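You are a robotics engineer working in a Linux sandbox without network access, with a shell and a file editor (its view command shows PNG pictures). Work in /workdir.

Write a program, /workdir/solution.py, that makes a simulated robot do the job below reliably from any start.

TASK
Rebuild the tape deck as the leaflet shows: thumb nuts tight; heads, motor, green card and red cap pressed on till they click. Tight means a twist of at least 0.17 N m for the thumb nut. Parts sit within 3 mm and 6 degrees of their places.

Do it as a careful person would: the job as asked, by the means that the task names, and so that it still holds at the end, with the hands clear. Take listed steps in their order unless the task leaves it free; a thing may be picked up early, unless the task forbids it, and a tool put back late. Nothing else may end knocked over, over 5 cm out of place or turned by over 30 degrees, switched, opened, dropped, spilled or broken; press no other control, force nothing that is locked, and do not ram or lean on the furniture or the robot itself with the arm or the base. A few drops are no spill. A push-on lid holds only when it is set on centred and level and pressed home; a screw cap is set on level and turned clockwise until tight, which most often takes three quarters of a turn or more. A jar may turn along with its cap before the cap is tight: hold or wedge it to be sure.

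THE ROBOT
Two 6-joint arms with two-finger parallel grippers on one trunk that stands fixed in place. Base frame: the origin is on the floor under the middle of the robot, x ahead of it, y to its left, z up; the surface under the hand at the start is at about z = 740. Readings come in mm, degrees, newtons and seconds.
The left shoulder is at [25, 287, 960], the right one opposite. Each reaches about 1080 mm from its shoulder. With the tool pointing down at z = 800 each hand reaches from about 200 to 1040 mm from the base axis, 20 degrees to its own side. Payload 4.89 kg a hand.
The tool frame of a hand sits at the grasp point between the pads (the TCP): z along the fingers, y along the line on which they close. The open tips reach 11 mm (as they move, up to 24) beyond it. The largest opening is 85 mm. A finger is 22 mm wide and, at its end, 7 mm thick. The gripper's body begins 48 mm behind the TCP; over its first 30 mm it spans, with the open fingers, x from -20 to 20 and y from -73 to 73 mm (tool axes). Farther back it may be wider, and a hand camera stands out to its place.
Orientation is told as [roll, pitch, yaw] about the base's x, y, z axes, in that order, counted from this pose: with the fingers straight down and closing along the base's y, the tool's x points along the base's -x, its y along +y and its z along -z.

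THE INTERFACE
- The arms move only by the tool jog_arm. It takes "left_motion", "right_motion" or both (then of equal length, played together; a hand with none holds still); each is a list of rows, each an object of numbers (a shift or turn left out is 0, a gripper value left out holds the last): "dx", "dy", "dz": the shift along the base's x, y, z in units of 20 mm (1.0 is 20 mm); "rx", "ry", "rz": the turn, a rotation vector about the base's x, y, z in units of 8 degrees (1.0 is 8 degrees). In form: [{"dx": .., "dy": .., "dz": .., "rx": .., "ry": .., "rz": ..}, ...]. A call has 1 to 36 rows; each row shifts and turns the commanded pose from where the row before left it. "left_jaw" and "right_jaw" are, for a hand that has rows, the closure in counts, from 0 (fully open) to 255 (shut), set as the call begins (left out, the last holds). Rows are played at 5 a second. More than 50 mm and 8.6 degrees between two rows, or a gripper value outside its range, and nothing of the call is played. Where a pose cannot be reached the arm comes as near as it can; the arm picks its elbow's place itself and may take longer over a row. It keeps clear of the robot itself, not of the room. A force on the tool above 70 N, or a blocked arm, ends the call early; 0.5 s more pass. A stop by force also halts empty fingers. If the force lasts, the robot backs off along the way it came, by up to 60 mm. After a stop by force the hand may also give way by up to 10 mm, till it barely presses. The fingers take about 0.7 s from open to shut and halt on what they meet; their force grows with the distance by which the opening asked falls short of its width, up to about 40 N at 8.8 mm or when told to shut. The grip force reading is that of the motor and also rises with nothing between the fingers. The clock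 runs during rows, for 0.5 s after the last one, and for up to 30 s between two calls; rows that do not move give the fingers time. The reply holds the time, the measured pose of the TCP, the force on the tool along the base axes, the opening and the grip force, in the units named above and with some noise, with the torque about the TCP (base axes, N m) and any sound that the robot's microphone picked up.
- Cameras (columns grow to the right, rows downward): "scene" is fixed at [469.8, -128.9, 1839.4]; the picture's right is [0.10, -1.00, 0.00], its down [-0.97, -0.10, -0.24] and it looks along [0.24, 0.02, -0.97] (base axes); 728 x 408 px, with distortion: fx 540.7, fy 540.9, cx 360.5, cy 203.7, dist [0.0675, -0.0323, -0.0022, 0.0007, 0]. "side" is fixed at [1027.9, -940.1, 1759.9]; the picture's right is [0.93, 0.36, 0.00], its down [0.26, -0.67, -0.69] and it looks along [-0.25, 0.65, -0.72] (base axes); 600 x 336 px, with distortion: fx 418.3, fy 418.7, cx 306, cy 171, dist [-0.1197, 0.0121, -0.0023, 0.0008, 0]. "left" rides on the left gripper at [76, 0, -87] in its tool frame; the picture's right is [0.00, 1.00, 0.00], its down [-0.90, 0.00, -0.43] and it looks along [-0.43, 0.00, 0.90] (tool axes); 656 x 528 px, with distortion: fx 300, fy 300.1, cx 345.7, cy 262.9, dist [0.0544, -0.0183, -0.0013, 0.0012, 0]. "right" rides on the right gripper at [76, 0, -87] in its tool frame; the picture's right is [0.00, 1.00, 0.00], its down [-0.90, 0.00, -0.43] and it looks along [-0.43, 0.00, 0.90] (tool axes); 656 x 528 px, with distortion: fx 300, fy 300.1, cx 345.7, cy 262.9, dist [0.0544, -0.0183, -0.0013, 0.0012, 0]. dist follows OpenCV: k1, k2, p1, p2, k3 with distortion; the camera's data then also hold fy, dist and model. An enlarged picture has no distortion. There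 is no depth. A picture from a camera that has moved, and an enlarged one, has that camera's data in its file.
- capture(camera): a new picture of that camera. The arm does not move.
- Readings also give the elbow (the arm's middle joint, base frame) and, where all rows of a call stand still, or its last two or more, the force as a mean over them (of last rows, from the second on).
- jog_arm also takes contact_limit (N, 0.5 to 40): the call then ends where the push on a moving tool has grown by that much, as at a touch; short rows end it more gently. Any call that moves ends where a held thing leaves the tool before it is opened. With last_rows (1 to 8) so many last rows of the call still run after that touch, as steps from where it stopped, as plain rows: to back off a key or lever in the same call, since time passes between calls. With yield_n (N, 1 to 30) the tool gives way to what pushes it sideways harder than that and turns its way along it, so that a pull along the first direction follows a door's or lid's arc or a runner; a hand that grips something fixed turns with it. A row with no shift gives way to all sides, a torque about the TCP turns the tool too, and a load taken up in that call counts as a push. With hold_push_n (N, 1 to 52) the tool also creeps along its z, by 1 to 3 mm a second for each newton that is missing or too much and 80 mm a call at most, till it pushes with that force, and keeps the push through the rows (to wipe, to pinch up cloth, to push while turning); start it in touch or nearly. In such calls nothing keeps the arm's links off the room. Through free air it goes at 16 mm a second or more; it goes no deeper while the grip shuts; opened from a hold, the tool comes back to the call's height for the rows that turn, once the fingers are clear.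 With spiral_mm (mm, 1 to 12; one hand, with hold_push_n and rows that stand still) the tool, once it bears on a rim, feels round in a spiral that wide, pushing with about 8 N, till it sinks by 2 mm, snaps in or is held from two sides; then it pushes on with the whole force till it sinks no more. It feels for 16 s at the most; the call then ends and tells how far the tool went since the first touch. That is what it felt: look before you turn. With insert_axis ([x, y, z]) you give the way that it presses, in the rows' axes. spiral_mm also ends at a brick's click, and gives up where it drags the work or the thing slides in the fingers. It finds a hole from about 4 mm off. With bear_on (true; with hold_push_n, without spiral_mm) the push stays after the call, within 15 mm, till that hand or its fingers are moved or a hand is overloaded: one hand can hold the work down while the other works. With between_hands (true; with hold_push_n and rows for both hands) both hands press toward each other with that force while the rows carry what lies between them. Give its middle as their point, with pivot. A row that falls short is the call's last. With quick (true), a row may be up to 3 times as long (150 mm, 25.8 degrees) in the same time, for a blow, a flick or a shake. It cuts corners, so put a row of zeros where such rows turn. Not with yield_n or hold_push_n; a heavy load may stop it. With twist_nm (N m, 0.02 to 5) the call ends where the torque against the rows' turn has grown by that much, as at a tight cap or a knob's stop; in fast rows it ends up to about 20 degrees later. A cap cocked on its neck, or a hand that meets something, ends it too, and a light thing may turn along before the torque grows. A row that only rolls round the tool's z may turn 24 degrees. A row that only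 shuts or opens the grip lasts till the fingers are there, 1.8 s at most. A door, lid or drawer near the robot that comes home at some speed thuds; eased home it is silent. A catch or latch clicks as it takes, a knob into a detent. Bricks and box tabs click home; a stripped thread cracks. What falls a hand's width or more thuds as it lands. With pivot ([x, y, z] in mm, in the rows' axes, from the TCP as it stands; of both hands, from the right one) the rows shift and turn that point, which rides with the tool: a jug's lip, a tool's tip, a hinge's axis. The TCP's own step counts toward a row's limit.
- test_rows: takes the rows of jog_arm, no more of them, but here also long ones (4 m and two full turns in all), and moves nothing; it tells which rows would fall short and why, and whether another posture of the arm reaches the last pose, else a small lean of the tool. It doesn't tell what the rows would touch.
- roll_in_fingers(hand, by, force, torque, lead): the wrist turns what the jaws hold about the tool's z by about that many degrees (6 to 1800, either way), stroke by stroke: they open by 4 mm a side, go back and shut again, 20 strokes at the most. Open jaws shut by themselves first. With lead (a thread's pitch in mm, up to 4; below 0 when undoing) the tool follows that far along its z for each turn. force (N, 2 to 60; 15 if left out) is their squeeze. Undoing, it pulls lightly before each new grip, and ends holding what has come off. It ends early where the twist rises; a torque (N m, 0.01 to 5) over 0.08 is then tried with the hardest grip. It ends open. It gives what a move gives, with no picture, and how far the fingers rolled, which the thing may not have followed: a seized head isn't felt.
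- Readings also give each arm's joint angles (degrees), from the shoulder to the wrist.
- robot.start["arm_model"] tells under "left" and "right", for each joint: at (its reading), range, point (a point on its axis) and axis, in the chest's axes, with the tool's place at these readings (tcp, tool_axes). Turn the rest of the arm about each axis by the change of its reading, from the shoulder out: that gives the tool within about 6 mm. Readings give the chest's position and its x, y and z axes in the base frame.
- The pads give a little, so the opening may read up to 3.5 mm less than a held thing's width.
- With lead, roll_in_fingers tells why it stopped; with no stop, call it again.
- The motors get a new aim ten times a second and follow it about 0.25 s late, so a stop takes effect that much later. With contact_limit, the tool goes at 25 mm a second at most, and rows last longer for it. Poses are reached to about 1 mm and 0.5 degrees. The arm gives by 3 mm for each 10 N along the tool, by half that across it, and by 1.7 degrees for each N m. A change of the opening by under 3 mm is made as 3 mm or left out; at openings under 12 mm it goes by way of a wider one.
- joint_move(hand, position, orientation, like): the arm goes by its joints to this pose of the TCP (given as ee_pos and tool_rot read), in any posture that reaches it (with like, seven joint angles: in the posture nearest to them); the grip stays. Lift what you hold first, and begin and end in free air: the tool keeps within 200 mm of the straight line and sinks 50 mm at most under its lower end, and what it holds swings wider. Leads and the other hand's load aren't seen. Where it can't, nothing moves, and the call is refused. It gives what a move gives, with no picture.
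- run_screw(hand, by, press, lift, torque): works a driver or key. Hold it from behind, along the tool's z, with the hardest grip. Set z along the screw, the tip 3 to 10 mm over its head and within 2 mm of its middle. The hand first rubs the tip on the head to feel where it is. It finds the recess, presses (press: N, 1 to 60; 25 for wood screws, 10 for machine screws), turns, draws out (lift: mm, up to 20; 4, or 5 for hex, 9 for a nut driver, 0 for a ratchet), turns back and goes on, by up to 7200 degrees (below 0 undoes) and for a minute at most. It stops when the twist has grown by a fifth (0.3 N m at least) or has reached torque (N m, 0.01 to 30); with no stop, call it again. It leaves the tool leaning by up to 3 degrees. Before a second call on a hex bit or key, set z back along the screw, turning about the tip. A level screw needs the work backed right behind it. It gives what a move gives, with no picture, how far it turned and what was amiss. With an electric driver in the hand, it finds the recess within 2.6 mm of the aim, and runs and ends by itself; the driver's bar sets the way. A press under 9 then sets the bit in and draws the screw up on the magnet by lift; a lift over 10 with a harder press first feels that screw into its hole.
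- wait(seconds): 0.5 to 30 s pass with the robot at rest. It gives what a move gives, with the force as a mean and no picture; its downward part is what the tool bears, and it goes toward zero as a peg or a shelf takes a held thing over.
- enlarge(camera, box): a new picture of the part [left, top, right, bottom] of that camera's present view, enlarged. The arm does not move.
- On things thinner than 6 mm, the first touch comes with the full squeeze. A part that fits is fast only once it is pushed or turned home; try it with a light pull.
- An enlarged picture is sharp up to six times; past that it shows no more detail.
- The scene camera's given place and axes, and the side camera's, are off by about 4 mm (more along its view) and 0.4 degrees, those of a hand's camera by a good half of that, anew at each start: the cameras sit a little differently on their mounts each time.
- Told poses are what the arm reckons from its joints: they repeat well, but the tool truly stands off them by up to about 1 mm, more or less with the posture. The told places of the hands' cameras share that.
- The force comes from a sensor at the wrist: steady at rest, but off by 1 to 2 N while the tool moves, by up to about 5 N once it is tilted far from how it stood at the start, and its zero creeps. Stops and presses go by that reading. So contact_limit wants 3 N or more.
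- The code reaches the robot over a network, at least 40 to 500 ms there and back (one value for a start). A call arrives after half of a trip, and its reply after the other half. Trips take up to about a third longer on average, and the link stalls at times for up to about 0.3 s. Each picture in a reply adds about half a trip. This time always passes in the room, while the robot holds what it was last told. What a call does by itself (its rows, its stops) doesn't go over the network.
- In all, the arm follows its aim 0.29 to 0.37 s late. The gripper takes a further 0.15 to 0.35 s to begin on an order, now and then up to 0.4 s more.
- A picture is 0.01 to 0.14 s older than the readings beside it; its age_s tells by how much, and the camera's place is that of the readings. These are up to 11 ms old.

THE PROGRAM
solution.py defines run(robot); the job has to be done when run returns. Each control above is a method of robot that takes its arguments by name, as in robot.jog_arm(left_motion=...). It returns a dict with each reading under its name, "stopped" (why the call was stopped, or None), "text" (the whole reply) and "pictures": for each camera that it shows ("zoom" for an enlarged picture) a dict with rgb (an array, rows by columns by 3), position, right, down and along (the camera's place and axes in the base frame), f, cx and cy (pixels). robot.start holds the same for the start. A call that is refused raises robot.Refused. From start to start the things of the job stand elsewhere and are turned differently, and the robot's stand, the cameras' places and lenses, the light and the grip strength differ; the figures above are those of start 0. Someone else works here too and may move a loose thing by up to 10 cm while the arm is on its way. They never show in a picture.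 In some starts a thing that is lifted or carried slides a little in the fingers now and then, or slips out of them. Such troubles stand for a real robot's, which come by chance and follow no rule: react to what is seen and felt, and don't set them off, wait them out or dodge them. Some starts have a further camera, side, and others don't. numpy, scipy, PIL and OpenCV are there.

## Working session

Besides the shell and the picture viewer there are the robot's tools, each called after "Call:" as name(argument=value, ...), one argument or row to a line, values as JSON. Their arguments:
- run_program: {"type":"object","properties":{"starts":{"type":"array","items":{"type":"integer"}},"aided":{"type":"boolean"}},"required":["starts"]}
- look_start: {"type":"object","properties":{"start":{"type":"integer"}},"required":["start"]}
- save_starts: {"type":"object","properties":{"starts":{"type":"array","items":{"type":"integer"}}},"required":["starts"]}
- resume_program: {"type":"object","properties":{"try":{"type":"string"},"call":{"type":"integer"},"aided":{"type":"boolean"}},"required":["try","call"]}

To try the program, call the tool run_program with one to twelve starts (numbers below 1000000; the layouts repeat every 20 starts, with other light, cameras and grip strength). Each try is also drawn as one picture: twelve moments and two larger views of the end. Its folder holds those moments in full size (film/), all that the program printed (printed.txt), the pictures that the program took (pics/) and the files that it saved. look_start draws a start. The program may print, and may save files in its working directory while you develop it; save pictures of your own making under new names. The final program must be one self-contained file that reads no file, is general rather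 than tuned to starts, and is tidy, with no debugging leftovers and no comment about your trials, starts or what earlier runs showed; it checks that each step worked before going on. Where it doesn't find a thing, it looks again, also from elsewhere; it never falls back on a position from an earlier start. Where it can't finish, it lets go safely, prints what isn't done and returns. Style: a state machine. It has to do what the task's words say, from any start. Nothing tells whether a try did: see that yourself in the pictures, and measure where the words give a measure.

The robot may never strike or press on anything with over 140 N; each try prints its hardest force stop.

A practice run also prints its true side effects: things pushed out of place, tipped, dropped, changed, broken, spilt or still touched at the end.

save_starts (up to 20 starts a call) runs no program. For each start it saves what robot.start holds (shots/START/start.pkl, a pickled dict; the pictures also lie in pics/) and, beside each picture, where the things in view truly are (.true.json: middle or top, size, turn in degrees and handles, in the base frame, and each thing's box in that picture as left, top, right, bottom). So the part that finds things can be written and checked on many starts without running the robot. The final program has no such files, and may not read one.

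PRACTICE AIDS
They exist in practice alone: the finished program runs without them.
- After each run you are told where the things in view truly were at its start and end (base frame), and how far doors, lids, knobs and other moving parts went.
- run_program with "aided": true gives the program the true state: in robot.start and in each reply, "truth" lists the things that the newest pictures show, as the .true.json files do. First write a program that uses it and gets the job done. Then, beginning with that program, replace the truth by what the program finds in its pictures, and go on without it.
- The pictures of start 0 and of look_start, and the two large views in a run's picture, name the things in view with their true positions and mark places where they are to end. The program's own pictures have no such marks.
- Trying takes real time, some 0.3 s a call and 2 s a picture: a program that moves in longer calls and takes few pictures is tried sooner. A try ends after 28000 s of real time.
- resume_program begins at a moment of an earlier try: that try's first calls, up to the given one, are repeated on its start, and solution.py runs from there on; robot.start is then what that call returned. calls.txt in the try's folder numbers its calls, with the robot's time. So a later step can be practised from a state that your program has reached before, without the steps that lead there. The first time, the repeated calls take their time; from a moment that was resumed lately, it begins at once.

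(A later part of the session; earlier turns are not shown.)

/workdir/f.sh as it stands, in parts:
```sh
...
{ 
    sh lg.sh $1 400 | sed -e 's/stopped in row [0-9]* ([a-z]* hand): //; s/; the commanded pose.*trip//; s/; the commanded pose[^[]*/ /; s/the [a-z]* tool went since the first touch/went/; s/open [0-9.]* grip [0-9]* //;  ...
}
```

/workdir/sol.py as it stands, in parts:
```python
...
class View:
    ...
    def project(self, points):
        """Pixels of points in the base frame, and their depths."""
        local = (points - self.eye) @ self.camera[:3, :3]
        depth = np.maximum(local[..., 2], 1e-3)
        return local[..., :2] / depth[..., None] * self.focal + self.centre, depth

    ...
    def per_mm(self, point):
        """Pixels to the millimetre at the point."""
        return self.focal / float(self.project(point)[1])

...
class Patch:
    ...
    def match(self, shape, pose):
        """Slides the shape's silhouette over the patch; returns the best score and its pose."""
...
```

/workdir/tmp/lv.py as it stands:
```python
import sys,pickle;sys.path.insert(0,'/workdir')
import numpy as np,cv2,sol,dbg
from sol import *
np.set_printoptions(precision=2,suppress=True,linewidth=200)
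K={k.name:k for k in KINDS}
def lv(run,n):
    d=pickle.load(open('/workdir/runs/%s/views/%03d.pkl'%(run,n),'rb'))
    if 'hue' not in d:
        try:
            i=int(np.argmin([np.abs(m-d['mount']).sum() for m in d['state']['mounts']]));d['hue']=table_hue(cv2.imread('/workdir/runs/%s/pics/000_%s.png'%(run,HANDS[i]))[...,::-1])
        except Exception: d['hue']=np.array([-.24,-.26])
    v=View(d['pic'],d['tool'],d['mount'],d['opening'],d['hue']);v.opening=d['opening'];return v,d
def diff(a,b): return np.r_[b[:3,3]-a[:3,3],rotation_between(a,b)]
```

Call:
run_program(
  starts=[71,72,73,74,75,76],
)

```text
start 71: the program ran to its end; ended at 3449 s after 1335 calls; force stops 0; side effects: none; picture: runs/031_start71/film.png
truly, at the start (base frame, mm): deck chassis middle [780.0, 4.0, 779.0], turned -90.0 degrees; dull drum half middle [883.0, 411.0, 752.0], turned -180.0 degrees; shiny drum half middle [999.0, -402.0, 751.0], turned -129.0 degrees; large cam gear middle [1008.0, 303.0, 749.0], turned 58.0 degrees; reel table middle [763.0, -292.0, 751.0], turned -62.0 degrees; reel table middle [584.0, 291.0, 751.0], turned -77.0 degrees; idler gear middle [801.0, -223.0, 748.0], turned 2.0 degrees; small gear middle [675.0, 432.0, 748.0], turned -31.0 degrees; guide roller middle [659.0, -388.0, 750.0], turned 157.0 degrees; guide roller middle [566.0, 13.0, 750.0], turned 148.0 degrees; pinch roller middle [678.0, -301.0, 751.0], turned 141.0 degrees; bridge bar middle [558.0, -173.0, 744.0], turned -91.0 degrees; roller cap middle [529.0, 283.0, 745.0], turned -17.0 degrees; loading motor middle [704.0, -176.0, 752.0], turned 59.0 degrees; erase head middle [668.0, 250.0, 747.0], turned 23.0 degrees; audio head middle [697.0, -388.0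, 748.0], turned -165.0 degrees
truly, at the end (base frame, mm): deck chassis middle [780.0, 4.0, 779.0], turned -89.0 degrees; dull drum half middle [816.0, 34.0, 782.0], turned -74.0 degrees; shiny drum half middle [816.0, 34.0, 795.0], turned -114.0 degrees; large cam gear middle [723.0, -95.0, 775.0], turned 178.0 degrees; reel table middle [723.0, 70.0, 777.0], turned -77.0 degrees; reel table middle [724.0, -20.0, 777.0], turned -107.0 degrees; idler gear middle [724.0, 24.0, 774.0], turned 47.0 degrees; small gear middle [763.0, -100.0, 774.0], turned -61.0 degrees; guide roller middle [798.0, -20.0, 779.0], turned -158.0 degrees; guide roller middle [797.0, 88.0, 779.0], turned 46.0 degrees; pinch roller middle [800.0, -62.0, 779.0], turned 67.0 degrees; bridge bar middle [862.0, 4.0, 804.0], turned 91.0 degrees; roller cap middle [800.0, -62.0, 796.0], turned 44.0 degrees; loading motor middle [803.0, -106.0, 783.0], turned -28.0 degrees; erase head middle [775.0, 120.0, 778.0], turned 91.0 degrees; audio head middle [834.0, -30.0, 779.0], turned -89.0 degrees
Stopped, because the thumb nut does not come to lie well.
Not mounted: thumb nut, thumb nut
Stopped, because the thumb nut does not come to lie well.
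Not mounted: thumb nut
The tape deck is rebuilt.

start 72: the program ran to its end; ended at 2197 s after 909 calls; force stops 0; side effects: none; picture: runs/031_start72/film.png
truly, at the start (base frame, mm): deck chassis middle [648.0, 96.0, 779.0], turned -91.0 degrees; dull drum half middle [568.0, 478.0, 752.0], turned -121.0 degrees; shiny drum half middle [712.0, -126.0, 751.0], turned -83.0 degrees; large cam gear middle [739.0, 357.0, 749.0], turned -37.0 degrees; reel table middle [524.0, -163.0, 751.0], turned -133.0 degrees; reel table middle [493.0, 308.0, 751.0], turned 38.0 degrees; idler gear middle [797.0, -99.0, 748.0], turned -128.0 degrees; small gear middle [805.0, 243.0, 748.0], turned 121.0 degrees; guide roller middle [685.0, -331.0, 750.0], turned 77.0 degrees; guide roller middle [561.0, 368.0, 750.0], turned 113.0 degrees; pinch roller middle [727.0, -223.0, 751.0], turned -148.0 degrees; bridge bar middle [500.0, 24.0, 744.0], turned -85.0 degrees; roller cap middle [771.0, 427.0, 745.0], turned 87.0 degrees; loading motor middle [523.0, -267.0, 752.0], turned 140.0 degrees; erase head middle [650.0, 361.0, 747.0], turned -15.0 degrees; audio head middle [636.0, -129.0, 748.0], turned 37.0 degrees
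truly, at the end (base frame, mm): deck chassis middle [648.0, 95.0, 779.0], turned -91.0 degrees; dull drum half middle [685.0, 125.0, 782.0], turned 74.0 degrees; shiny drum half middle [685.0, 124.0, 795.0], turned -83.0 degrees; large cam gear middle [588.0, -1.0, 775.0], turned 30.0 degrees; reel table middle [594.0, 163.0, 777.0], turned 164.0 degrees; reel table middle [592.0, 73.0, 777.0], turned 21.0 degrees; idler gear middle [593.0, 118.0, 774.0], turned -22.0 degrees; small gear middle [628.0, -8.0, 774.0], turned 89.0 degrees; guide roller middle [666.0, 71.0, 779.0], turned 23.0 degrees; guide roller middle [669.0, 179.0, 779.0], turned -177.0 degrees; pinch roller middle [666.0, 29.0, 779.0], turned -150.0 degrees; bridge bar middle [731.0, 93.0, 804.0], turned 89.0 degrees; roller cap middle [667.0, 29.0, 796.0], turned 161.0 degrees; loading motor middle [668.0, -15.0, 783.0], turned 105.0 degrees; erase head middle [647.0, 211.0, 778.0], turned 89.0 degrees; audio head middle [701.0, 60.0, 778.0], turned -91.0 degrees
Stopped, because no hand can take the thumb nut where it lies.
Not mounted: thumb nut, thumb nut
Stopped, because no hand can take the thumb nut where it lies.
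Not mounted: thumb nut
The tape deck is rebuilt.

start 73: the program ran to its end; ended at 3264 s after 1212 calls; force stops 0; side effects: none; picture: runs/031_start73/film.png
truly, at the start (base frame, mm): deck chassis middle [731.0, -61.0, 779.0], turned -89.0 degrees; dull drum half middle [694.0, 134.0, 752.0], turned -94.0 degrees; shiny drum half middle [507.0, -282.0, 751.0], turned -113.0 degrees; large cam gear middle [848.0, 377.0, 749.0], turned 1.0 degrees; reel table middle [790.0, -280.0, 751.0], turned -5.0 degrees; reel table middle [645.0, 276.0, 751.0], turned 96.0 degrees; idler gear middle [719.0, -405.0, 748.0], turned 97.0 degrees; small gear middle [872.0, 76.0, 748.0], turned -43.0 degrees; guide roller middle [674.0, -384.0, 750.0], turned -172.0 degrees; guide roller middle [820.0, 321.0, 750.0], turned -176.0 degrees; pinch roller middle [500.0, -51.0, 751.0], turned 180.0 degrees; bridge bar middle [573.0, -44.0, 744.0], turned -96.0 degrees; roller cap middle [484.0, 62.0, 745.0], turned 135.0 degrees; loading motor middle [619.0, -247.0, 752.0], turned -165.0 degrees; erase head middle [522.0, 222.0, 747.0], turned 6.0 degrees; audio head middle [672.0, -265.0, 748.0], turned -91.0 degrees
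truly, at the end (base frame, mm): deck chassis middle [731.0, -60.0, 779.0], turned -89.0 degrees; dull drum half middle [767.0, -29.0, 782.0], turned 27.0 degrees; shiny drum half middle [767.0, -29.0, 795.0], turned 35.0 degrees; large cam gear middle [676.0, -159.0, 775.0], turned 3.0 degrees; reel table middle [674.0, 5.0, 777.0], turned -34.0 degrees; reel table middle [676.0, -85.0, 777.0], turned 68.0 degrees; idler gear middle [675.0, -40.0, 774.0], turned 159.0 degrees; small gear middle [716.0, -165.0, 774.0], turned -72.0 degrees; guide roller middle [750.0, -83.0, 779.0], turned -155.0 degrees; guide roller middle [748.0, 24.0, 779.0], turned -31.0 degrees; pinch roller middle [753.0, -126.0, 779.0], turned 121.0 degrees; bridge bar middle [813.0, -59.0, 804.0], turned 91.0 degrees; roller cap middle [753.0, -125.0, 796.0], turned -164.0 degrees; loading motor middle [756.0, -169.0, 783.0], turned 121.0 degrees; erase head middle [725.0, 56.0, 778.0], turned 91.0 degrees; audio head middle [786.0, -93.0, 779.0], turned -89.0 degrees
Stopped, because the thumb nut does not come to lie well.
Not mounted: thumb nut
The tape deck is rebuilt.

start 74: the program ran to its end; ended at 3019 s after 1338 calls; force stops 0; side effects: none; picture: runs/031_start74/film.png
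truly, at the start (base frame, mm): deck chassis middle [808.0, -73.0, 779.0], turned -90.0 degrees; dull drum half middle [767.0, 171.0, 752.0], turned 6.0 degrees; shiny drum half middle [904.0, -277.0, 751.0], turned 176.0 degrees; large cam gear middle [785.0, 268.0, 749.0], turned 104.0 degrees; reel table middle [1015.0, -391.0, 751.0], turned -79.0 degrees; reel table middle [1049.0, 238.0, 751.0], turned -146.0 degrees; idler gear middle [686.0, -428.0, 748.0], turned -84.0 degrees; small gear middle [590.0, 173.0, 748.0], turned 125.0 degrees; guide roller middle [780.0, -316.0, 750.0], turned -170.0 degrees; guide roller middle [811.0, 108.0, 750.0], turned -105.0 degrees; pinch roller middle [799.0, -528.0, 751.0], turned 174.0 degrees; bridge bar middle [613.0, -160.0, 744.0], turned 74.0 degrees; roller cap middle [933.0, 75.0, 745.0], turned 36.0 degrees; loading motor middle [826.0, -296.0, 752.0], turned 108.0 degrees; erase head middle [694.0, 201.0, 747.0], turned 156.0 degrees; audio head middle [871.0, -433.0, 748.0], turned -120.0 degrees
truly, at the end (base frame, mm): deck chassis middle [808.0, -73.0, 779.0], turned -90.0 degrees; dull drum half middle [844.0, -43.0, 782.0], turned 126.0 degrees; shiny drum half middle [844.0, -43.0, 795.0], turned 177.0 degrees; large cam gear middle [751.0, -171.0, 775.0], turned 75.0 degrees; reel table middle [752.0, -7.0, 777.0], turned -95.0 degrees; reel table middle [752.0, -97.0, 777.0], turned -177.0 degrees; idler gear middle [753.0, -52.0, 774.0], turned -23.0 degrees; small gear middle [791.0, -177.0, 774.0], turned 124.0 degrees; guide roller middle [827.0, -97.0, 779.0], turned -67.0 degrees; guide roller middle [826.0, 11.0, 779.0], turned -180.0 degrees; pinch roller middle [828.0, -139.0, 779.0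], turned 6.0 degrees; bridge bar middle [890.0, -73.0, 804.0], turned 90.0 degrees; roller cap middle [829.0, -139.0, 797.0], turned 1.0 degrees; loading motor middle [831.0, -183.0, 783.0], turned 149.0 degrees; erase head middle [804.0, 43.0, 779.0], turned -89.0 degrees; audio head middle [863.0, -107.0, 779.0], turned -90.0 degrees
Stopped, because the thumb nut does not come to lie well.
Not mounted: thumb nut, pinch roller, guide roller, guide roller, audio head, erase head, red cap, green card, motor, black reel table, idler gear, white reel table, small gear, large cam gear, bridge bar, thumb nut, thumb nut
Stopped, because the thumb nut is not where it seemed to be.
Not mounted: thumb nut, thumb nut
Stopped, because the thumb nut is not where it seemed to be.
Not mounted: thumb nut
The tape deck is rebuilt.

start 75: the program ran to its end; ended at 3066 s after 1321 calls; force stops 0; side effects: none; picture: runs/031_start75/film.png
truly, at the start (base frame, mm): deck chassis middle [775.0, -108.0, 779.0], turned -94.0 degrees; dull drum half middle [811.0, 357.0, 752.0], turned -102.0 degrees; shiny drum half middle [748.0, -327.0, 751.0], turned -30.0 degrees; large cam gear middle [833.0, 168.0, 749.0], turned 163.0 degrees; reel table middle [636.0, -303.0, 751.0], turned 94.0 degrees; reel table middle [711.0, 163.0, 751.0], turned 147.0 degrees; idler gear middle [833.0, -502.0, 748.0], turned -70.0 degrees; small gear middle [573.0, 30.0, 748.0], turned 33.0 degrees; guide roller middle [835.0, -388.0, 750.0], turned -123.0 degrees; guide roller middle [713.0, 103.0, 750.0], turned -48.0 degrees; pinch roller middle [917.0, -98.0, 751.0], turned 100.0 degrees; bridge bar middle [637.0, -118.0, 744.0], turned -90.0 degrees; roller cap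 middle [582.0, -93.0, 745.0], turned -129.0 degrees; loading motor middle [950.0, -399.0, 752.0], turned -2.0 degrees; erase head middle [595.0, -169.0, 747.0], turned -171.0 degrees; audio head middle [715.0, -507.0, 748.0], turned 24.0 degrees
truly, at the end (base frame, mm): deck chassis middle [775.0, -108.0, 779.0], turned -94.0 degrees; dull drum half middle [814.0, -80.0, 782.0], turned -120.0 degrees; shiny drum half middle [814.0, -80.0, 795.0], turned -18.0 degrees; large cam gear middle [711.0, -202.0, 775.0], turned 131.0 degrees; reel table middle [724.0, -38.0, 777.0], turned 60.0 degrees; reel table middle [718.0, -128.0, 777.0], turned 113.0 degrees; idler gear middle [721.0, -83.0, 774.0], turned 1.0 degrees; small gear middle [752.0, -210.0, 774.0], turned 15.0 degrees; guide roller middle [792.0, -133.0, 779.0], turned -142.0 degrees; guide roller middle [799.0, -25.0, 779.0], turned 24.0 degrees; pinch roller middle [791.0, -175.0, 779.0], turned -152.0 degrees; bridge bar middle [858.0, -113.0, 804.0], turned 86.0 degrees; roller cap middle [791.0, -175.0, 796.0], turned -116.0 degrees; loading motor middle [825.0, -351.0, 757.0], turned 66.0 degrees; erase head middle [779.0, 8.0, 779.0], turned 87.0 degrees; audio head middle [827.0, -145.0, 778.0], turned 87.0 degrees
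Stopped, because the motor does not come to lie well.
Not mounted: motor, black reel table, idler gear, white reel table, small gear, large cam gear, bridge bar, thumb nut, thumb nut
Stopped, because the right arm was stopped in row 3 (right hand): the force on the tool changed by as much as was asked; the commanded pose now lies on the row's line, as far along as the tool got.
Not mounted: thumb nut, thumb nut
Stopped, because the thumb nut does not come to lie well.
Not mounted: thumb nut
The tape deck is rebuilt.

start 76: the program ran to its end; ended at 3603 s after 1381 calls; force stops 0; side effects: none; picture: runs/031_start76/film.png
truly, at the start (base frame, mm): deck chassis middle [642.0, -104.0, 779.0], turned -88.0 degrees; dull drum half middle [674.0, 103.0, 752.0], turned 81.0 degrees; shiny drum half middle [516.0, -526.0, 751.0], turned 145.0 degrees; large cam gear middle [796.0, 193.0, 749.0], turned 171.0 degrees; reel table middle [692.0, -344.0, 751.0], turned 0.0 degrees; reel table middle [868.0, 288.0, 751.0], turned -130.0 degrees; idler gear middle [794.0, -499.0, 748.0], turned 85.0 degrees; small gear middle [626.0, 331.0, 748.0], turned -97.0 degrees; guide roller middle [720.0, -461.0, 750.0], turned -34.0 degrees; guide roller middle [726.0, 197.0, 750.0], turned 64.0 degrees; pinch roller middle [610.0, -309.0, 751.0], turned 36.0 degrees; bridge bar middle [504.0, -41.0, 744.0], turned -90.0 degrees; roller cap middle [612.0, 248.0, 745.0], turned 87.0 degrees; loading motor middle [723.0, -504.0, 752.0], turned -79.0 degrees; erase head middle [436.0, 176.0, 747.0], turned 120.0 degrees; audio head middle [536.0, -392.0, 748.0], turned -89.0 degrees
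truly, at the end (base frame, mm): deck chassis middle [642.0, -102.0, 779.0], turned -88.0 degrees; dull drum half middle [677.0, -71.0, 782.0], turned -157.0 degrees; shiny drum half middle [677.0, -71.0, 795.0], turned -25.0 degrees; large cam gear middle [588.0, -203.0, 775.0], turned -176.0 degrees; reel table middle [583.0, -39.0, 777.0], turned -89.0 degrees; reel table middle [586.0, -129.0, 777.0], turned 138.0 degrees; idler gear middle [584.0, -84.0, 774.0], turned 178.0 degrees; small gear middle [629.0, -207.0, 774.0], turned -140.0 degrees; guide roller middle [661.0, -126.0, 779.0], turned -52.0 degrees; guide roller middle [656.0, -18.0, 779.0], turned -39.0 degrees; pinch roller middle [664.0, -168.0, 779.0], turned 22.0 degrees; bridge bar middle [611.0, -118.0, 791.0], turned 61.0 degrees; roller cap middle [664.0, -168.0, 796.0], turned -3.0 degrees; loading motor middle [668.0, -211.0, 783.0], turned 70.0 degrees; erase head middle [633.0, 13.0, 779.0], turned -88.0 degrees; audio head middle [697.0, -134.0, 778.0], turned -88.0 degrees
Stopped, because there is no bridge bar that a hand can take.
Not mounted: bridge bar, thumb nut, thumb nut
Stopped, because the thumb nut does not come to lie well.
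Not mounted: thumb nut
The tape deck is rebuilt.
```

```bash
cd /workdir; cat > g.sh <<'EOF'
# g run kindpattern : troubles, hunts and plans of the steps whose name matches
awk -v k="$2" '/^==/{on=($0 ~ k); match($0,/call [0-9]+/); c=substr($0,RSTART+5,RLENGTH-5)} on && /TROUBLE|GAVE|hunt|plan|== survey|DOUBT|held/ {print c, $0}' runs/$1/log.txt | sed -e 's/ open [0-9.]* grip.*//' | grep -v -E "${4:-held}" | cut -c1-${3:-150}
EOF
sh g.sh 031_start71 nut 140 | head -70
```

```text
111   plan left 0.0 w25 (831,290,766 y-0 l0) (816,34,833 y-15 l0) mounts
117   TROUBLE DROP at deck [-103.   40.   97.]
124   #35 hunt [820. 168. 742.] [ 0.01 -0.    1.  ] 0.71 | [820. 168. 747.] [-0.01  0.   -1.  ] 0.67 | [821. 166. 743.] [-0.2   0.64  0.74] 
130   plan left 5.5 w25 (820,168,765 y-90 l0) (825,225,770 y-0 l-0) aside
142   #40 hunt [825. 224. 742.] [0. 0. 1.] 0.64 | [825. 224. 747.] [ 0.  0. -1.] 0.61 | [825. 222. 748.] [-0.02  0.48 -0.88] 0.49
148   plan left 5.1 w25 (825,224,765 y-120 l-0) (825,225,770 y-0 l-0) aside
160   #45 hunt [826. 225. 742.] [0. 0. 1.] 0.68 | [825. 225. 747.] [ 0.05 -0.   -1.  ] 0.65 | [826. 223. 743.] [-0.26  0.62  0.74] 0.47
166   plan left 5.1 w25 (826,225,765 y-120 l-0) (825,225,770 y-0 l-0) aside
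178   #50 hunt [825. 225. 741.] [-0.   -0.01  1.  ] 0.69 | [825. 225. 747.] [ 0.  0. -1.] 0.66 | [826. 227. 747.] [-0.28 -0.41 -0.87] 0.45
184   plan left 5.1 w25 (825,225,764 y-105 l0) (825,225,770 y-0 l-0) aside
190   TROUBLE the thumb nut does not come to lie well
197 == survey [thumb nut] call 197 t=443 real=343
228   #55 hunt [ 548. -365.  747.] [-0.   -0.01  1.  ] 0.91 | [ 548. -365.  752.] [-0.  0. -1.] 0.62 | [ 549. -366.  748.] [-0.42  0.51  0.7
234   plan right 1.2 w25 (548,-365,766 y-90 l-0) (816,33,833 y15 l0) mounts
896   #282 hunt [824. 225. 742.] [0.01 0.   1.  ] 0.69 | [824. 225. 747.] [-0. -0. -1.] 0.66 | [825. 225. 744.] [-0.54 -0.25  0.8 ] 0.50
903   plan left 4.9 w25 (824,225,765 y-120 l-0) (825,225,770 y-0 l-0) aside
915   #287 hunt [825. 225. 742.] [0.01 0.   1.  ] 0.64 | [825. 225. 747.] [-0.  0. -1.] 0.63 | [825. 223. 748.] [-0.02  0.47 -0.88] 0.49
921   plan left 4.9 w25 (825,225,765 y-120 l-0) (825,225,770 y-0 l-0) aside
933   #292 hunt [825. 225. 747.] [ 0.05 -0.   -1.  ] 0.66 | [825. 225. 742.] [ 0.   -0.01  1.  ] 0.65 | [825. 223. 748.] [-0.    0.48 -0.88]
939   plan left 4.9 w25 (826,223,765 y-75 l-14) (827,225,770 y-0 l-15) aside
951   #297 hunt [825. 225. 742.] [ 0.01 -0.01  1.  ] 0.67 | [825. 224. 747.] [-0.  0. -1.] 0.64 | [825. 222. 748.] [ 0.04  0.5  -0.86] 0.48
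957   plan left 4.9 w25 (825,224,765 y-45 l0) (825,225,770 y0 l-0) aside
963   TROUBLE the thumb nut does not come to lie well
970 == survey [thumb nut] call 970 t=2569 real=3193
1001   #302 hunt [824. 224. 742.] [0. 0. 1.] 0.69 | [824. 224. 747.] [-0.   -0.01 -1.  ] 0.66 | [824. 224. 744.] [-0.54 -0.24  0.81] 0.49
1008   plan left 4.9 w25 (824,224,765 y-120 l-0) (825,225,770 y0 l-0) aside
1014   TROUBLE the thumb nut does not come to lie well
1023   #308 hunt [820. 225. 757.] [ 0.23 -0.19 -0.95] 0.21 | [827. 227. 757.] [-0.32 -0.19 -0.93] 0.21 | [824. 220. 757.] [-0.16  0.34 -0.93
1023   TROUBLE the thumb nut is not where it seemed to be
1033   #312 hunt [824. 220. 757.] [-0.1   0.35 -0.93] 0.20 | [827. 227. 756.] [-0.31 -0.18 -0.93] 0.20 | [820. 225. 757.] [ 0.17 -0.16 -0.97
1033   TROUBLE the thumb nut is not where it seemed to be
1043   #316 hunt [824. 220. 759.] [-0.06  0.52 -0.85] 0.25 | [821. 219. 758.] [-0.58  0.12 -0.81] 0.25 | [823. 219. 758.] [ 0.49 -0.38 -0.79
1043   TROUBLE the thumb nut is not where it seemed to be
1051 == survey [thumb nut] call 1051 t=2783 real=3404
1082   #319 hunt [825. 224. 742.] [0. 0. 1.] 0.71 | [824. 224. 747.] [ 0.   -0.02 -1.  ] 0.67 | [825. 224. 744.] [-0.53 -0.25  0.81] 0.51
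1089   plan left 4.8 w25 (825,224,765 y-105 l-0) (825,225,770 y-0 l-0) aside
1095   TROUBLE the thumb nut does not come to lie well
1101 GAVE UP thumb nut
1102   #324 hunt [824. 224. 741.] [ 0. -0.  1.] 0.69 | [824. 224. 747.] [-0.02  0.01 -1.  ] 0.65 | [825. 224. 745.] [-0.27 -0.26 -0.93] 0.46
1108   plan left 6.1 w25 (824,224,764 y-105 l-0) (725,200,770 y0 l-0) aside
1120   #329 hunt [725. 201. 742.] [-0.   -0.01  1.  ] 0.67 | [725. 201. 747.] [-0.02 -0.   -1.  ] 0.66 | [723. 200. 746.] [ 0.58  0.32 -0.75
1126   plan right 5.5 w25 (727,201,765 y30 l-15) (727,201,770 y30 l-15) aside
1139   #334 hunt [725. 200. 743.] [ 0.01 -0.01  1.  ] 0.64 | [724. 199. 748.] [ 0.1   0.08 -0.99] 0.64 | [726. 200. 743.] [-0.56 -0.38  0.74
1145   plan left 5.4 w25 (725,199,766 y0 l0) (725,200,770 y0 l-0) aside
1158   #339 hunt [726. 200. 742.] [ 0.01 -0.    1.  ] 0.66 | [726. 200. 747.] [-0.    0.01 -1.  ] 0.65 | [725. 197. 748.] [ 0.05  0.48 -0.88
1164   plan left 5.8 w25 (726,200,765 y-30 l1) (725,200,770 y-0 l-0) aside
1170   TROUBLE the thumb nut does not come to lie well
1177 == survey [thumb nut] call 1177 t=3089 real=3717
1208   #344 hunt [725. 200. 742.] [ 0.01 -0.01  1.  ] 0.66 | [725. 200. 747.] [-0.02  0.02 -1.  ] 0.66 | [725. 200. 746.] [ 0.28 -0.08 -0.96
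1214   plan left 5.4 w25 (725,200,765 y-0 l1) (725,200,770 y-0 l-0) aside
1221   TROUBLE the thumb nut does not come to lie well
1230   #350 hunt 
1230   TROUBLE the thumb nut is not where it seemed to be
1240   #354 hunt [725. 199. 742.] [-0.    0.01  1.  ] 0.67 | [725. 199. 747.] [-0.  0. -1.] 0.64 | [725. 197. 748.] [ 0.03  0.5  -0.87] 0.51
1246   plan left 5.7 w25 (725,202,765 y-90 l15) (723,200,770 y0 l15) aside
1252   TROUBLE the thumb nut does not come to lie well
1262   #360 hunt [725. 200. 743.] [ 0.01 -0.    1.  ] 0.67 | [725. 200. 748.] [-0.01  0.   -1.  ] 0.65 | [726. 201. 743.] [-0.46 -0.47  0.75
1268   plan left 5.3 w25 (725,200,765 y0 l0) (725,200,770 y-0 l-0) aside
1275   TROUBLE the thumb nut does not come to lie well
1282 == survey [thumb nut] call 1282 t=3344 real=3961
1313   #365 hunt [725. 199. 742.] [ 0.   -0.01  1.  ] 0.70 | [725. 199. 747.] [-0.02 -0.01 -1.  ] 0.69 | [727. 200. 743.] [-0.53 -0.38  0.76
1319   plan left 5.5 w25 (725,199,765 y-1 l0) (725,200,770 y-0 l-0) aside
1326   TROUBLE the thumb nut does not come to lie well
1332 GAVE UP thumb nut
```

```bash
cd /workdir && sh g.sh 031_start72 nut 140 | head -30; echo; sh g.sh 031_start73 nut 140 | tail -32
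```

```text
94   plan left 0.3 w25 (697,266,766 y-60 l-0) (685,125,833 y-16 l-0) mounts
100   TROUBLE DROP at deck [-100.   41.   98.]
106   #32 hunt [704. 256. 747.] [0.01 0.   1.  ] 0.91 | [704. 256. 752.] [-0. -0. -1.] 0.62 | [705. 257. 748.] [-0.35 -0.53  0.77] 0.47
112   plan left 0.5 w25 (704,255,766 y-105 l-0) (685,125,833 y-16 l-0) mounts
713   #248 hunt [ 796. -316.  747.] [ 0.01 -0.    1.  ] 0.99 | [ 796. -316.  752.] [-0.01 -0.   -1.  ] 0.69 | [ 797. -314.  747.] [-0.08 -0.
720   plan right 2.2 w25 (796,-316,766 y-90 l-0) (775,-125,766 y-0 l-0) aside
732   #253 hunt [ 776. -125.  747.] [-0.  0.  1.] 0.98 | [ 775. -125.  752.] [ 0. -0. -1.] 0.68 | [ 775. -126.  749.] [ 0.35 -0.32  0.88] 0.
738   plan left 3.4 w25 (776,-125,766 y-0 l0) (732,213,834 y-1 l-0) mounts
745   TROUBLE DROP at deck [ 31. 104.  99.]
752   #258 hunt [837. 117. 752.] [-0.7   0.71 -0.01] 0.76 | [834. 120. 752.] [ 0.7  -0.71  0.01] 0.59 | [837. 116. 752.] [-0.1   0.52 -0.85]
752   TROUBLE no hand can take the thumb nut where it lies
759 == survey [thumb nut] call 759 t=1850 real=2012
790   #261 hunt [837. 116. 752.] [-0.69  0.72 -0.03] 0.76 | [834. 120. 752.] [ 0.69 -0.72  0.02] 0.60 | [837. 118. 750.] [-0.71  0.26  0.65]
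790   TROUBLE no hand can take the thumb nut where it lies
800   #265 hunt [837. 117. 752.] [-0.71  0.71 -0.01] 0.77 | [834. 120. 752.] [ 0.71 -0.71  0.01] 0.60 | [838. 116. 753.] [-0.12  0.52 -0.85]
800   TROUBLE no hand can take the thumb nut where it lies
809   #269 hunt [837. 117. 752.] [-0.7   0.71 -0.01] 0.75 | [834. 120. 752.] [ 0.7  -0.72  0.01] 0.59 | [838. 116. 752.] [-0.16  0.51 -0.85]
809   TROUBLE no hand can take the thumb nut where it lies
818   #273 hunt [837. 117. 752.] [-0.71  0.71 -0.01] 0.79 | [834. 120. 752.] [ 0.7  -0.71  0.01] 0.61 | [837. 116. 752.] [-0.07  0.53 -0.85]
818   TROUBLE no hand can take the thumb nut where it lies
824 GAVE UP thumb nut
825   #276 hunt [837. 117. 752.] [-0.71  0.71 -0.01] 0.77 | [834. 120. 752.] [ 0.71 -0.71  0.01] 0.60 | [837. 116. 752.] [-0.11  0.52 -0.85]
825   TROUBLE no hand can take the thumb nut where it lies
832 == survey [thumb nut] call 832 t=2018 real=2193
863   #279 hunt [837. 117. 752.] [-0.71  0.71 -0.01] 0.79 | [834. 120. 752.] [ 0.71 -0.71  0.01] 0.63 | [836. 118. 750.] [-0.72  0.26  0.64]
863   TROUBLE no hand can take the thumb nut where it lies
873   #283 hunt [837. 117. 752.] [-0.7   0.71 -0.01] 0.78 | [834. 120. 752.] [ 0.7  -0.71  0.01] 0.60 | [837. 119. 748.] [ 0.05 -0.53  0.85]
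873   TROUBLE no hand can take the thumb nut where it lies
882   #287 hunt [837. 116. 752.] [-0.71  0.71 -0.01] 0.78 | [834. 120. 752.] [ 0.71 -0.71  0.01] 0.61 | [837. 118. 748.] [ 0.05 -0.53  0.85]
882   TROUBLE no hand can take the thumb nut where it lies

913   #281 hunt [ 796. -383.  746.] [-0. -0.  1.] 0.93 | [ 796. -383.  751.] [-0. -0. -1.] 0.64 | [ 797. -382.  747.] [-0.34 -0.57  0.75] 0.
919   plan right 1.9 w25 (796,-383,765 y-90 l0) (800,-275,766 y0 l-0) aside
925   TROUBLE the thumb nut does not come to lie well
934   #287 hunt [ 800. -276.  747.] [0. 0. 1.] 0.96 | [ 800. -276.  752.] [-0. -0. -1.] 0.66 | [ 801. -277.  747.] [-0.55  0.41  0.73] 0.47
940   plan right 1.7 w25 (800,-276,766 y-90 l-0) (810,60,834 y31 l-0) mounts
963   #298 hunt [824. 149. 746.] [-0.01 -0.04 -1.  ] 0.61 | [824. 148. 741.] [ 0.02 -0.01  1.  ] 0.59 | [824. 148. 744.] [-0.49 -0.33  0.81]
970   plan left 6.1 w25 (825,148,764 y-45 l1) (750,150,770 y-0 l-0) aside
982   #303 hunt [750. 149. 748.] [-0.    0.01 -1.  ] 0.63 | [750. 149. 742.] [ 0.01 -0.    1.  ] 0.62 | [749. 147. 748.] [ 0.06  0.51 -0.86]
988   plan right 5.3 w25 (752,149,765 y-0 l-14) (752,151,770 y30 l-15) aside
1001   #308 hunt [750. 150. 741.] [0.01 0.01 1.  ] 0.73 | [750. 150. 747.] [-0.01 -0.01 -1.  ] 0.70 | [751. 151. 742.] [-0.47 -0.43  0.77] 0
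1007   plan left 5.3 w25 (750,150,764 y-0 l1) (750,150,770 y-0 l-0) aside
1020   #313 hunt [749. 150. 747.] [ 0.12 -0.03 -0.99] 0.61 | [749. 150. 742.] [-0.  0.  1.] 0.60 | [749. 148. 748.] [ 0.05  0.49 -0.87] 0.50
1026   plan right 5.3 w25 (751,151,765 y15 l-15) (752,151,770 y30 l-15) aside
1033   TROUBLE the thumb nut does not come to lie well
1040 == survey [thumb nut] call 1040 t=2858 real=3794
1072   #318 hunt [750. 150. 741.] [0.01 0.01 1.  ] 0.73 | [750. 150. 746.] [-0.02 -0.02 -1.  ] 0.70 | [749. 149. 746.] [ 0.42  0.46 -0.78] 0
1078   plan left 5.3 w25 (751,150,764 y-0 l0) (750,150,770 y0 l-0) aside
1085   TROUBLE the thumb nut does not come to lie well
1094   #324 hunt [750. 150. 747.] [-0.01  0.01 -1.  ] 0.62 | [750. 150. 742.] [-0.   -0.01  1.  ] 0.61 | [749. 148. 748.] [ 0.05  0.51 -0.86
1100   plan right 5.5 w25 (751,152,765 y45 l-15) (752,151,770 y30 l-15) aside
1107   TROUBLE the thumb nut does not come to lie well
1116   #330 hunt [751. 150. 742.] [ 0.   -0.01  1.  ] 0.72 | [751. 150. 747.] [-0.02  0.   -1.  ] 0.69 | [752. 151. 742.] [-0.53 -0.37  0.76
1122   plan left 5.3 w25 (751,150,764 y-0 l0) (750,150,770 y-0 l-0) aside
1129   TROUBLE the thumb nut does not come to lie well
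1138   #336 hunt [750. 150. 742.] [-0.01  0.    1.  ] 0.63 | [750. 150. 748.] [-0.    0.01 -1.  ] 0.62 | [750. 147. 748.] [ 0.04  0.5  -0.86
1144   plan right 5.4 w25 (752,150,765 y0 l-16) (752,151,770 y30 l-15) aside
1151   TROUBLE the thumb nut does not come to lie well
1158 == survey [thumb nut] call 1158 t=3149 real=4088
1190   #341 hunt [751. 150. 742.] [0.01 0.01 1.  ] 0.72 | [751. 151. 747.] [-0.02 -0.01 -1.  ] 0.70 | [752. 151. 743.] [-0.52 -0.38  0.77] 0
1196   plan left 5.3 w25 (751,151,765 y-0 l1) (750,150,770 y0 l-0) aside
1203   TROUBLE the thumb nut does not come to lie well
1209 GAVE UP thumb nut
```

```bash
cd /workdir && for s in 74 75 76; do echo "--- $s"; sh g.sh 031_start$s nut 120 | awk '/hunt/{k=$4 $5; if (seen[k]++>0) next} {print}' | grep -v "aside" | head -24; done
```

```text
--- 74
111   plan right 0.2 w25 (805,-373,766 y15 l0) (844,-44,833 y15 l0) mounts
117   TROUBLE DROP at deck [ 7. 31. 98.]
122   #35 hunt [ 820. -180.  770.] [-0.42  0.15  0.9 ] 0.85 | [ 818. -179.  775.] [ 0.42 -0.15 -0.9 ] 0.80 | [ 818. -179
130   #38 hunt [ 821. -180.  771.] [-0.42  0.14  0.9 ] 0.83 | [ 818. -180.  776.] [ 0.41 -0.12 -0.91] 0.68 | [ 819. -181
148   #43 hunt [ 900. -275.  742.] [0.01 0.   1.  ] 0.69 | [ 900. -275.  747.] [-0.02 -0.   -1.  ] 0.66 | [ 900. -274.  
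166   #48 hunt [ 899. -275.  742.] [ 0.01 -0.01  1.  ] 0.67 | [ 899. -275.  747.] [-0.    0.01 -1.  ] 0.65 | [ 901. -277
196   TROUBLE the thumb nut does not come to lie well
203 == survey [thumb nut] call 203 t=431 real=362
235   #58 hunt [578. 260. 747.] [ 0.01 -0.    1.  ] 0.93 | [578. 260. 752.] [-0. -0. -1.] 0.64 | [577. 262. 748.] [ 0.08
241   plan right 0.6 w25 (578,260,766 y-45 l-0) (843,-44,833 y15 l0) mounts
252   #63 hunt [638. 199. 742.] [ 0.01 -0.    1.  ] 0.67 | [638. 199. 747.] [-0.02 -0.   -1.  ] 0.65 | [638. 199. 744.] 
265   TROUBLE the thumb nut does not come to lie well
274   #69 hunt [775. 175. 742.] [ 0.   -0.01  1.  ] 0.72 | [775. 175. 747.] [-0.01  0.   -1.  ] 0.68 | [775. 175. 745.] 
287   TROUBLE the thumb nut does not come to lie well
309   TROUBLE the thumb nut does not come to lie well
315 GAVE UP thumb nut
958   #278 hunt [825. 124. 742.] [0. 0. 1.] 0.71 | [825. 124. 747.] [-0.01  0.   -1.  ] 0.67 | [826. 125. 743.] [-0.53 -
977   #283 hunt [849. 125. 742.] [ 0. -0.  1.] 0.70 | [849. 125. 747.] [-0.01  0.01 -1.  ] 0.67 | [849. 122. 749.] [ 0.0
995   #288 hunt [850. 125. 742.] [-0.   -0.01  1.  ] 0.70 | [850. 125. 747.] [-0.  0. -1.] 0.67 | [850. 123. 748.] [ 0.0
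1007   TROUBLE the thumb nut does not come to lie well
1014 == survey [thumb nut] call 1014 t=2193 real=2484
1045   #293 hunt [ 584. -330.  747.] [0. 0. 1.] 0.97 | [ 584. -330.  752.] [-0.  0. -1.] 0.67 | [ 585. -331.  748.] [-0.
1057   TROUBLE the thumb nut does not come to lie well
1066   #299 hunt [773. 172. 755.] [ 0.39 -0.1  -0.91] 0.24 | [768. 173. 758.] [ 0.12 -0.52 -0.85] 0.24 | [771. 170. 758.
--- 75
108   plan right 1.3 w25 (947,-324,766 y0 l0) (813,-80,833 y11 l0) mounts
114   TROUBLE DROP at deck [105. 121.  98.]
120   #34 hunt [ 912. -312.  742.] [-0.01  0.    1.  ] 0.63 | [ 912. -312.  747.] [-0.02  0.01 -1.  ] 0.62 | [ 913. -314
138   #39 hunt [ 900. -301.  747.] [-0.01  0.02 -1.  ] 0.59 | [ 900. -301.  742.] [-0.01 -0.    1.  ] 0.58 | [ 901. -303
186   TROUBLE the thumb nut does not come to lie well
193 == survey [thumb nut] call 193 t=397 real=305
225   #54 hunt [729. 268. 747.] [-0.02  0.    1.  ] 0.83 | [729. 268. 752.] [ 0.01 -0.01 -1.  ] 0.55 | [730. 269. 748.] 
232   plan left 2.4 w25 (729,268,766 y-105 l0) (813,-79,833 y-19 l0) mounts
903   #264 hunt [ 736. -435.  747.] [0.01 0.   1.  ] 0.76 | [ 736. -435.  752.] [-0.    0.01 -1.  ] 0.52 | [ 735. -436. 
909   plan right 2.6 w25 (736,-435,766 y-90 l0) (864,6,834 y27 l0) mounts
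915   TROUBLE DROP at deck [30. 48. 98.]
920   #269 hunt [ 831. -221.  770.] [ 0.   -0.01 -1.  ] 0.62 | [ 831. -221.  765.] [0.   0.02 1.  ] 0.56 | [ 832. -221. 
928   TROUBLE no hand can take the thumb nut where it lies
934 == survey [thumb nut] call 934 t=2099 real=2272
984   #280 hunt [825.  99. 742.] [0. 0. 1.] 0.64 | [825.  99. 747.] [-0.01 -0.01 -1.  ] 0.64 | [827. 100. 743.] [-0.56 -
1003   #285 hunt [824.  99. 743.] [ 0.01 -0.01  1.  ] 0.66 | [824.  99. 748.] [-0.01  0.01 -1.  ] 0.65 | [826. 101. 749.
1022   #290 hunt [825. 100. 742.] [ 0.01 -0.01  1.  ] 0.68 | [825. 100. 747.] [-0.02 -0.02 -1.  ] 0.67 | [827. 101. 743.
1035   TROUBLE the thumb nut does not come to lie well
1042   #296 hunt 
1051   #299 hunt [823.  99. 742.] [-0.01 -0.    1.  ] 0.67 | [823.  99. 747.] [-0.03 -0.03 -1.  ] 0.66 | [824. 100. 743.
1064   TROUBLE the thumb nut does not come to lie well
1080   #308 hunt [ 830. -221.  770.] [ 0.13  0.   -0.99] 0.59 | [ 831. -221.  766.] [ 0.   -0.02  1.  ] 0.55 | [ 831. -2
1080   TROUBLE no hand can take the thumb nut where it lies
1096   TROUBLE the right arm was stopped in row 3 (right hand): the force on the tool changed by as much as was asked; t
--- 76
135   plan right 0.1 w25 (461,-1,766 y15 l-0) (678,-72,833 y17 l-0) mounts
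141   TROUBLE DROP at deck [-68. -71.  99.]
147   #45 hunt [ 481. -123.  742.] [0. 0. 1.] 0.69 | [ 481. -123.  747.] [-0.01 -0.01 -1.  ] 0.65 | [ 483. -125.  748.] 
166   #50 hunt [601. 100. 742.] [-0.   -0.01  1.  ] 0.69 | [600. 100. 747.] [ 0.    0.01 -1.  ] 0.66 | [600.  98. 748.] 
185   #55 hunt [600. 101. 742.] [0.01 0.   1.  ] 0.63 | [600. 101. 747.] [-0.01 -0.01 -1.  ] 0.62 | [602. 100. 748.] [-0
217   TROUBLE the thumb nut does not come to lie well
224 == survey [thumb nut] call 224 t=519 real=466
256   #65 hunt [ 479. -276.  747.] [-0. -0.  1.] 0.97 | [ 479. -276.  752.] [ 0.  0. -1.] 0.67 | [ 480. -275.  748.] [-0
262   plan right 0.4 w25 (479,-276,766 y-75 l-0) (677,-72,833 y17 l-0) mounts
1038   #311 hunt [ 537. -278.  747.] [-0.   -0.01  1.  ] 0.96 | [ 537. -278.  752.] [-0. -0. -1.] 0.66 | [ 538. -279.  7
1044   plan right 0.5 w25 (537,-278,766 y-75 l0) (720,20,834 y17 l-0) mounts
1050   TROUBLE DROP at deck [-71.  50.  98.]
1055   #316 hunt [612. -61. 776.] [-1.   -0.02 -0.01] 0.63 | [607. -61. 776.] [1.   0.02 0.01] 0.56 | [609. -62. 775.] [
1082   #324 hunt [700. 100. 752.] [-0.86  0.5  -0.  ] 0.86 | [695. 103. 752.] [ 0.86 -0.5   0.  ] 0.64 | [699. 100. 751.
1101   #329 hunt [700. 101. 747.] [-0.    0.01  1.  ] 0.95 | [700. 101. 752.] [ 0.01 -0.   -1.  ] 0.66 | [700. 100. 749.
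1107   plan right 0.5 w25 (700,101,766 y-60 l-0) (720,20,834 y17 l-0) mounts
1132   #340 hunt [600. 100. 742.] [ 0.01 -0.01  1.  ] 0.67 | [600. 100. 747.] [-0.01 -0.   -1.  ] 0.63 | [599. 102. 749.
1202   TROUBLE the thumb nut does not come to lie well
1209 == survey [thumb nut] call 1209 t=3239 real=4811
1254   TROUBLE the thumb nut does not come to lie well
1276   TROUBLE the thumb nut does not come to lie well
1285   #372 hunt [602. 101. 742.] [ 0.01 -0.    1.  ] 0.61 | [602. 101. 747.] [-0.02 -0.01 -1.  ] 0.60 | [601. 103. 748.
1298   TROUBLE the thumb nut does not come to lie well
1321   TROUBLE the thumb nut does not come to lie well
```

```bash
cd /workdir && sh g.sh 031_start75 motor 150 | head -24; for s in 71 72 73 74 75 76; do echo "--- $s"; sh g.sh 031_start$s bar 170 | head -8; done
```

```text
533   plan right 1.8 w24 (947,-398,769 y-2 l-10) (925,-397,769 y-90 l-10) aside
547   plan right 6.3 w24 (929,-412,765 y-90 l45) (912,-400,768 y0 l-45) aside
561   plan right 0.2 w24 (926,-400,773 y0 l-0) (792,-219,798 y42 l0) mounts
567   TROUBLE DROP at deck [167.  71. 105.]
574   #169 hunt [ 909. -375.  756.] [0.01 0.   1.  ] 0.52 | [ 909. -374.  757.] [-0.05  0.03 -1.  ] 0.29 | [ 914. -374.  754.] [ 0.6   0.01 -0.8 ] 0.2
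580   plan right 1.3 w24 (909,-374,772 y-105 l-0) (825,-350,773 y-0 l-0) aside
592   #174 hunt [ 825. -350.  756.] [ 0.02 -0.01  1.  ] 0.51 | [ 825. -350.  759.] [-0.07 -0.01 -1.  ] 0.30 | [ 827. -349.  759.] [-0.13 -0.03  0.99] 
598   plan right 0.9 w24 (825,-350,772 y-30 l1) (825,-350,773 y0 l-0) aside
604   TROUBLE the motor does not come to lie well
611 == survey [motor] call 611 t=1428 real=1475
643   #179 hunt [ 824. -351.  756.] [0.01 0.   1.  ] 0.54 | [ 824. -351.  759.] [-0.07 -0.02 -1.  ] 0.30 | [ 827. -351.  758.] [-0.62 -0.05  0.78] 0.2
649   plan right 1.0 w24 (824,-351,772 y-15 l1) (825,-350,773 y-0 l-0) aside
655   TROUBLE the motor does not come to lie well
664   #185 hunt [ 825. -351.  756.] [ 0.01 -0.01  1.  ] 0.51 | [ 828. -350.  758.] [-0.11 -0.    0.99] 0.32 | [ 826. -350.  759.] [-0.07 -0.01 -1.  ] 
670   plan right 0.9 w24 (826,-351,772 y-30 l1) (825,-350,773 y-0 l-0) aside
676   TROUBLE the motor does not come to lie well
685   #191 hunt [ 825. -351.  755.] [ 0.01 -0.01  1.  ] 0.50 | [ 828. -350.  758.] [-0.12 -0.01  0.99] 0.32 | [ 823. -345.  752.] [-0.25  0.54 -0.8 ] 
691   plan right 0.9 w24 (826,-351,772 y-45 l1) (825,-350,773 y0 l-0) aside
697   TROUBLE the motor does not come to lie well
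706   #197 hunt [ 824. -351.  755.] [ 0.01 -0.    1.  ] 0.55 | [ 824. -351.  759.] [-0.06 -0.04 -1.  ] 0.30 | [ 821. -346.  754.] [-0.29  0.53 -0.8 ] 
712   plan right 1.0 w24 (824,-351,772 y-15 l1) (825,-350,773 y0 l-0) aside
718   TROUBLE the motor does not come to lie well
724 GAVE UP motor
--- 71
857   plan right 2.0 w18 (558,-199,765 y89 l0) (862,-21,824 y90 l-0) mounts
863   TROUBLE DROP at deck [124. -88.  97.]
870   #269 hunt [ 596. -155.  745.] [0.02 0.   1.  ] 0.86 | [ 595. -162.  745.] [0.02 0.   1.  ] 0.75 | [ 595. -169.  745.] [0.02 0.   1.  ] 0.70
876   plan right 2.3 w18 (596,-130,765 y-91 l-0) (862,-21,824 y90 l-0) mounts
893    DOUBT 2.925066571897105
--- 72
677   plan left 0.6 w18 (498,50,765 y-85 l-0) (730,70,824 y89 l-0) mounts
683   TROUBLE DROP at deck [  46. -117.   96.]
689   #237 hunt [505.  26. 745.] [ 0.01 -0.    1.  ] 0.87 | [504.  21. 744.] [-0.11  0.02  0.99] 0.26 | [508.  11. 742.] [-0.12 -0.08  0.99] 0.24
695   plan left 1.0 w18 (501,51,765 y-83 l0) (730,70,824 y89 l-0) mounts
--- 73
754   plan right 0.5 w18 (569,-71,765 y84 l0) (814,-83,824 y91 l-0) mounts
760   TROUBLE DROP at deck [ 15. -58.  97.]
766   #245 hunt [575. -47. 744.] [0. 0. 1.] 0.89 | [575. -39. 744.] [0. 0. 1.] 0.75 | [573. -54. 746.] [-0.03 -0.02  1.  ] 0.57
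772   plan right 0.9 w18 (577,-22,765 y-96 l-0) (814,-83,824 y91 l-0) mounts
--- 74
903   plan right 1.7 w18 (606,-186,765 y74 l0) (890,-98,824 y90 l-0) mounts
909   TROUBLE DROP at deck [ 58. -25.  96.]
916   #262 hunt [ 676. -143.  744.] [-0.01  0.    1.  ] 0.84 | [ 674. -150.  744.] [-0.01  0.    1.  ] 0.71 | [ 673. -156.  744.] [0. 0. 1.] 0.66
922   plan right 2.6 w18 (670,-167,765 y78 l0) (890,-98,824 y90 l-0) mounts
--- 75
829   plan right 0.6 w18 (637,-144,765 y90 l0) (856,-136,824 y87 l0) mounts
835   TROUBLE DROP at deck [29. 46. 96.]
840   #250 hunt [ 694. -139.  807.] [-0.23 -0.22  0.95] 0.19 | [ 691. -139.  806.] [ 0.95 -0.12 -0.28] 0.16 | [ 687. -184.  796.] [ 0.99 -0.    0.14] 0.13
848   TROUBLE there is no bridge bar that a hand can take
848 == survey [bridge bar] call 848 t=1889 real=2045
880   #253 hunt [ 638. -124.  744.] [-0.01  0.    1.  ] 0.87 | [ 638. -132.  744.] [-0.01  0.    1.  ] 0.74 | [ 639. -138.  744.] [-0.01  0.    1.  ] 0.69
886   plan right 0.8 w18 (637,-99,765 y-88 l-0) (856,-136,824 y87 l0) mounts
--- 76
763   plan left 0.7 w18 (504,-15,765 y-90 l0) (725,-125,824 y92 l-0) mounts
769   TROUBLE DROP at deck [ 0. 35. 98.]
774   #244 hunt [655. -77. 812.] [-0.08 -0.09  0.99] 0.32 | [ 610. -108.  816.] [0.16 0.1  0.98] 0.32 | [663. -89. 808.] [-0.11 -0.1   0.99] 0.30
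782   TROUBLE there is no bridge bar that a hand can take
782 == survey [bridge bar] call 782 t=1794 real=2205
813   #248 hunt [764. -24. 809.] [-0.08  0.13  0.99] 0.17 | [760. -25. 812.] [-0.16  0.1   0.98] 0.13 | [746. -14. 798.] [0.34 0.12 0.93] 0.12
821   #252 hunt [694. -70. 806.] [ 0.48 -0.85  0.24] 0.38 | [693. -52. 809.] [-0.19 -0.15  0.97] 0.33 | [713. -52. 809.] [-0.24 -0.13  0.96] 0.32
829   #256 hunt [656. -74. 812.] [-0.09 -0.08  0.99] 0.36 | [652. -76. 811.] [-0.09 -0.08  0.99] 0.35 | [641. -83. 811.] [ 0.43 -0.78  0.45] 0.33
```

```bash
cd /workdir && for r in runs/0{19,20,27,28,30,31}_*; do awk -v r=$(basename $r) '/^==/{st=$2; k=$0; sub(/.*\[/,"",k); sub(/\].*/,"",k)} /TROUBLE/ && /left the tool|slipped|no longer|leaves|left the/ {print r, st, k}' $r/log.txt; done > tmp/slips.txt; cut -d' ' -f3- tmp/slips.txt | sort | uniq -c | sort -rn; cut -d' ' -f2 tmp/slips.txt | sort | uniq -c; cut -d' ' -f1 tmp/slips.txt | uniq -c | tr '\n' ' '; ls -d runs/0{19,20,27,28,30,31}_* | wc -l; grep -h TROUBLE runs/0{19,20,27,28,30,31}_*/log.txt | sed -e 's/ open [0-9.]* grip.*//; s/row [0-9]*//; s/left\|right//g; s/DROP.*/DROP/; s/FLIP.*/FLIP/' | cut -c1-110 | sort | uniq -c | sort -rn | head -8
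```

```text
      5 audio head
      4 guide roller
      3 motor
      3 green card
      2 thumb nut
      2 erase head
      2 dull drum half
      1 white reel table
      1 small gear
      1 pinch roller
      1 large cam gear
      1 idler gear
      1 bridge bar
      6 aim
     14 pick
      7 set_aside
      2 019_start40       2 019_start43       1 020_start45       1 020_start47       2 020_start49       3 027_start54       1 027_start58       1 027_start60       5 028_start62       2 028_start64       4 028_start66       2 031_start72       1 031_start74 37
     75   TROUBLE DROP
     43   TROUBLE the thumb nut does not come to lie well
     27   TROUBLE the  arm was stopped in  ( hand): the held thing  the tool; the commanded pose is now the measured o
     19   TROUBLE there is no audio head that a hand can take
     19   TROUBLE FLIP
     13   TROUBLE no hand can take the thumb nut where it lies
     11   TROUBLE there is no thumb nut that a hand can take
      9   TROUBLE there is no guide roller that a hand can take
```

```bash
cd /workdir && cat > tmp/crop.py <<'EOF'
import sys;sys.path.insert(0,'/workdir/tmp')
from lv import *
def crops(cases,size=190,mm=45):
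    cols=[]
    for run,n,p,*m in cases:
        col=[]
        for i in range(3):
            v,d=lv(run,n+i);p=np.array(p,float);c=v.project(p)[0];w=int((m[0] if m else mm)*v.per_mm(p))
            col.append(cv2.resize(cv2.getRectSubPix(np.ascontiguousarray(v.rgb[...,::-1]),(w,w),tuple(c)),(size,size),interpolation=cv2.INTER_CUBIC))
        cols.append(np.vstack(col))
    cv2.imwrite('/workdir/tmp/o.png',np.hstack(cols))
if __name__=='__main__':
    crops([('031_start71',40,(825,224,747)),('031_start72',261,(837,116,752)),('031_start75',269,(831,-221,770),90),('031_start76',316,(612,-61,776),70),('031_start76',324,(700,100,752)),('031_start75',174,(825,-350,756)),('031_start76',244,(611,-118,791),300)],210)
EOF
python3 tmp/crop.py
```

```text
(no output)
```

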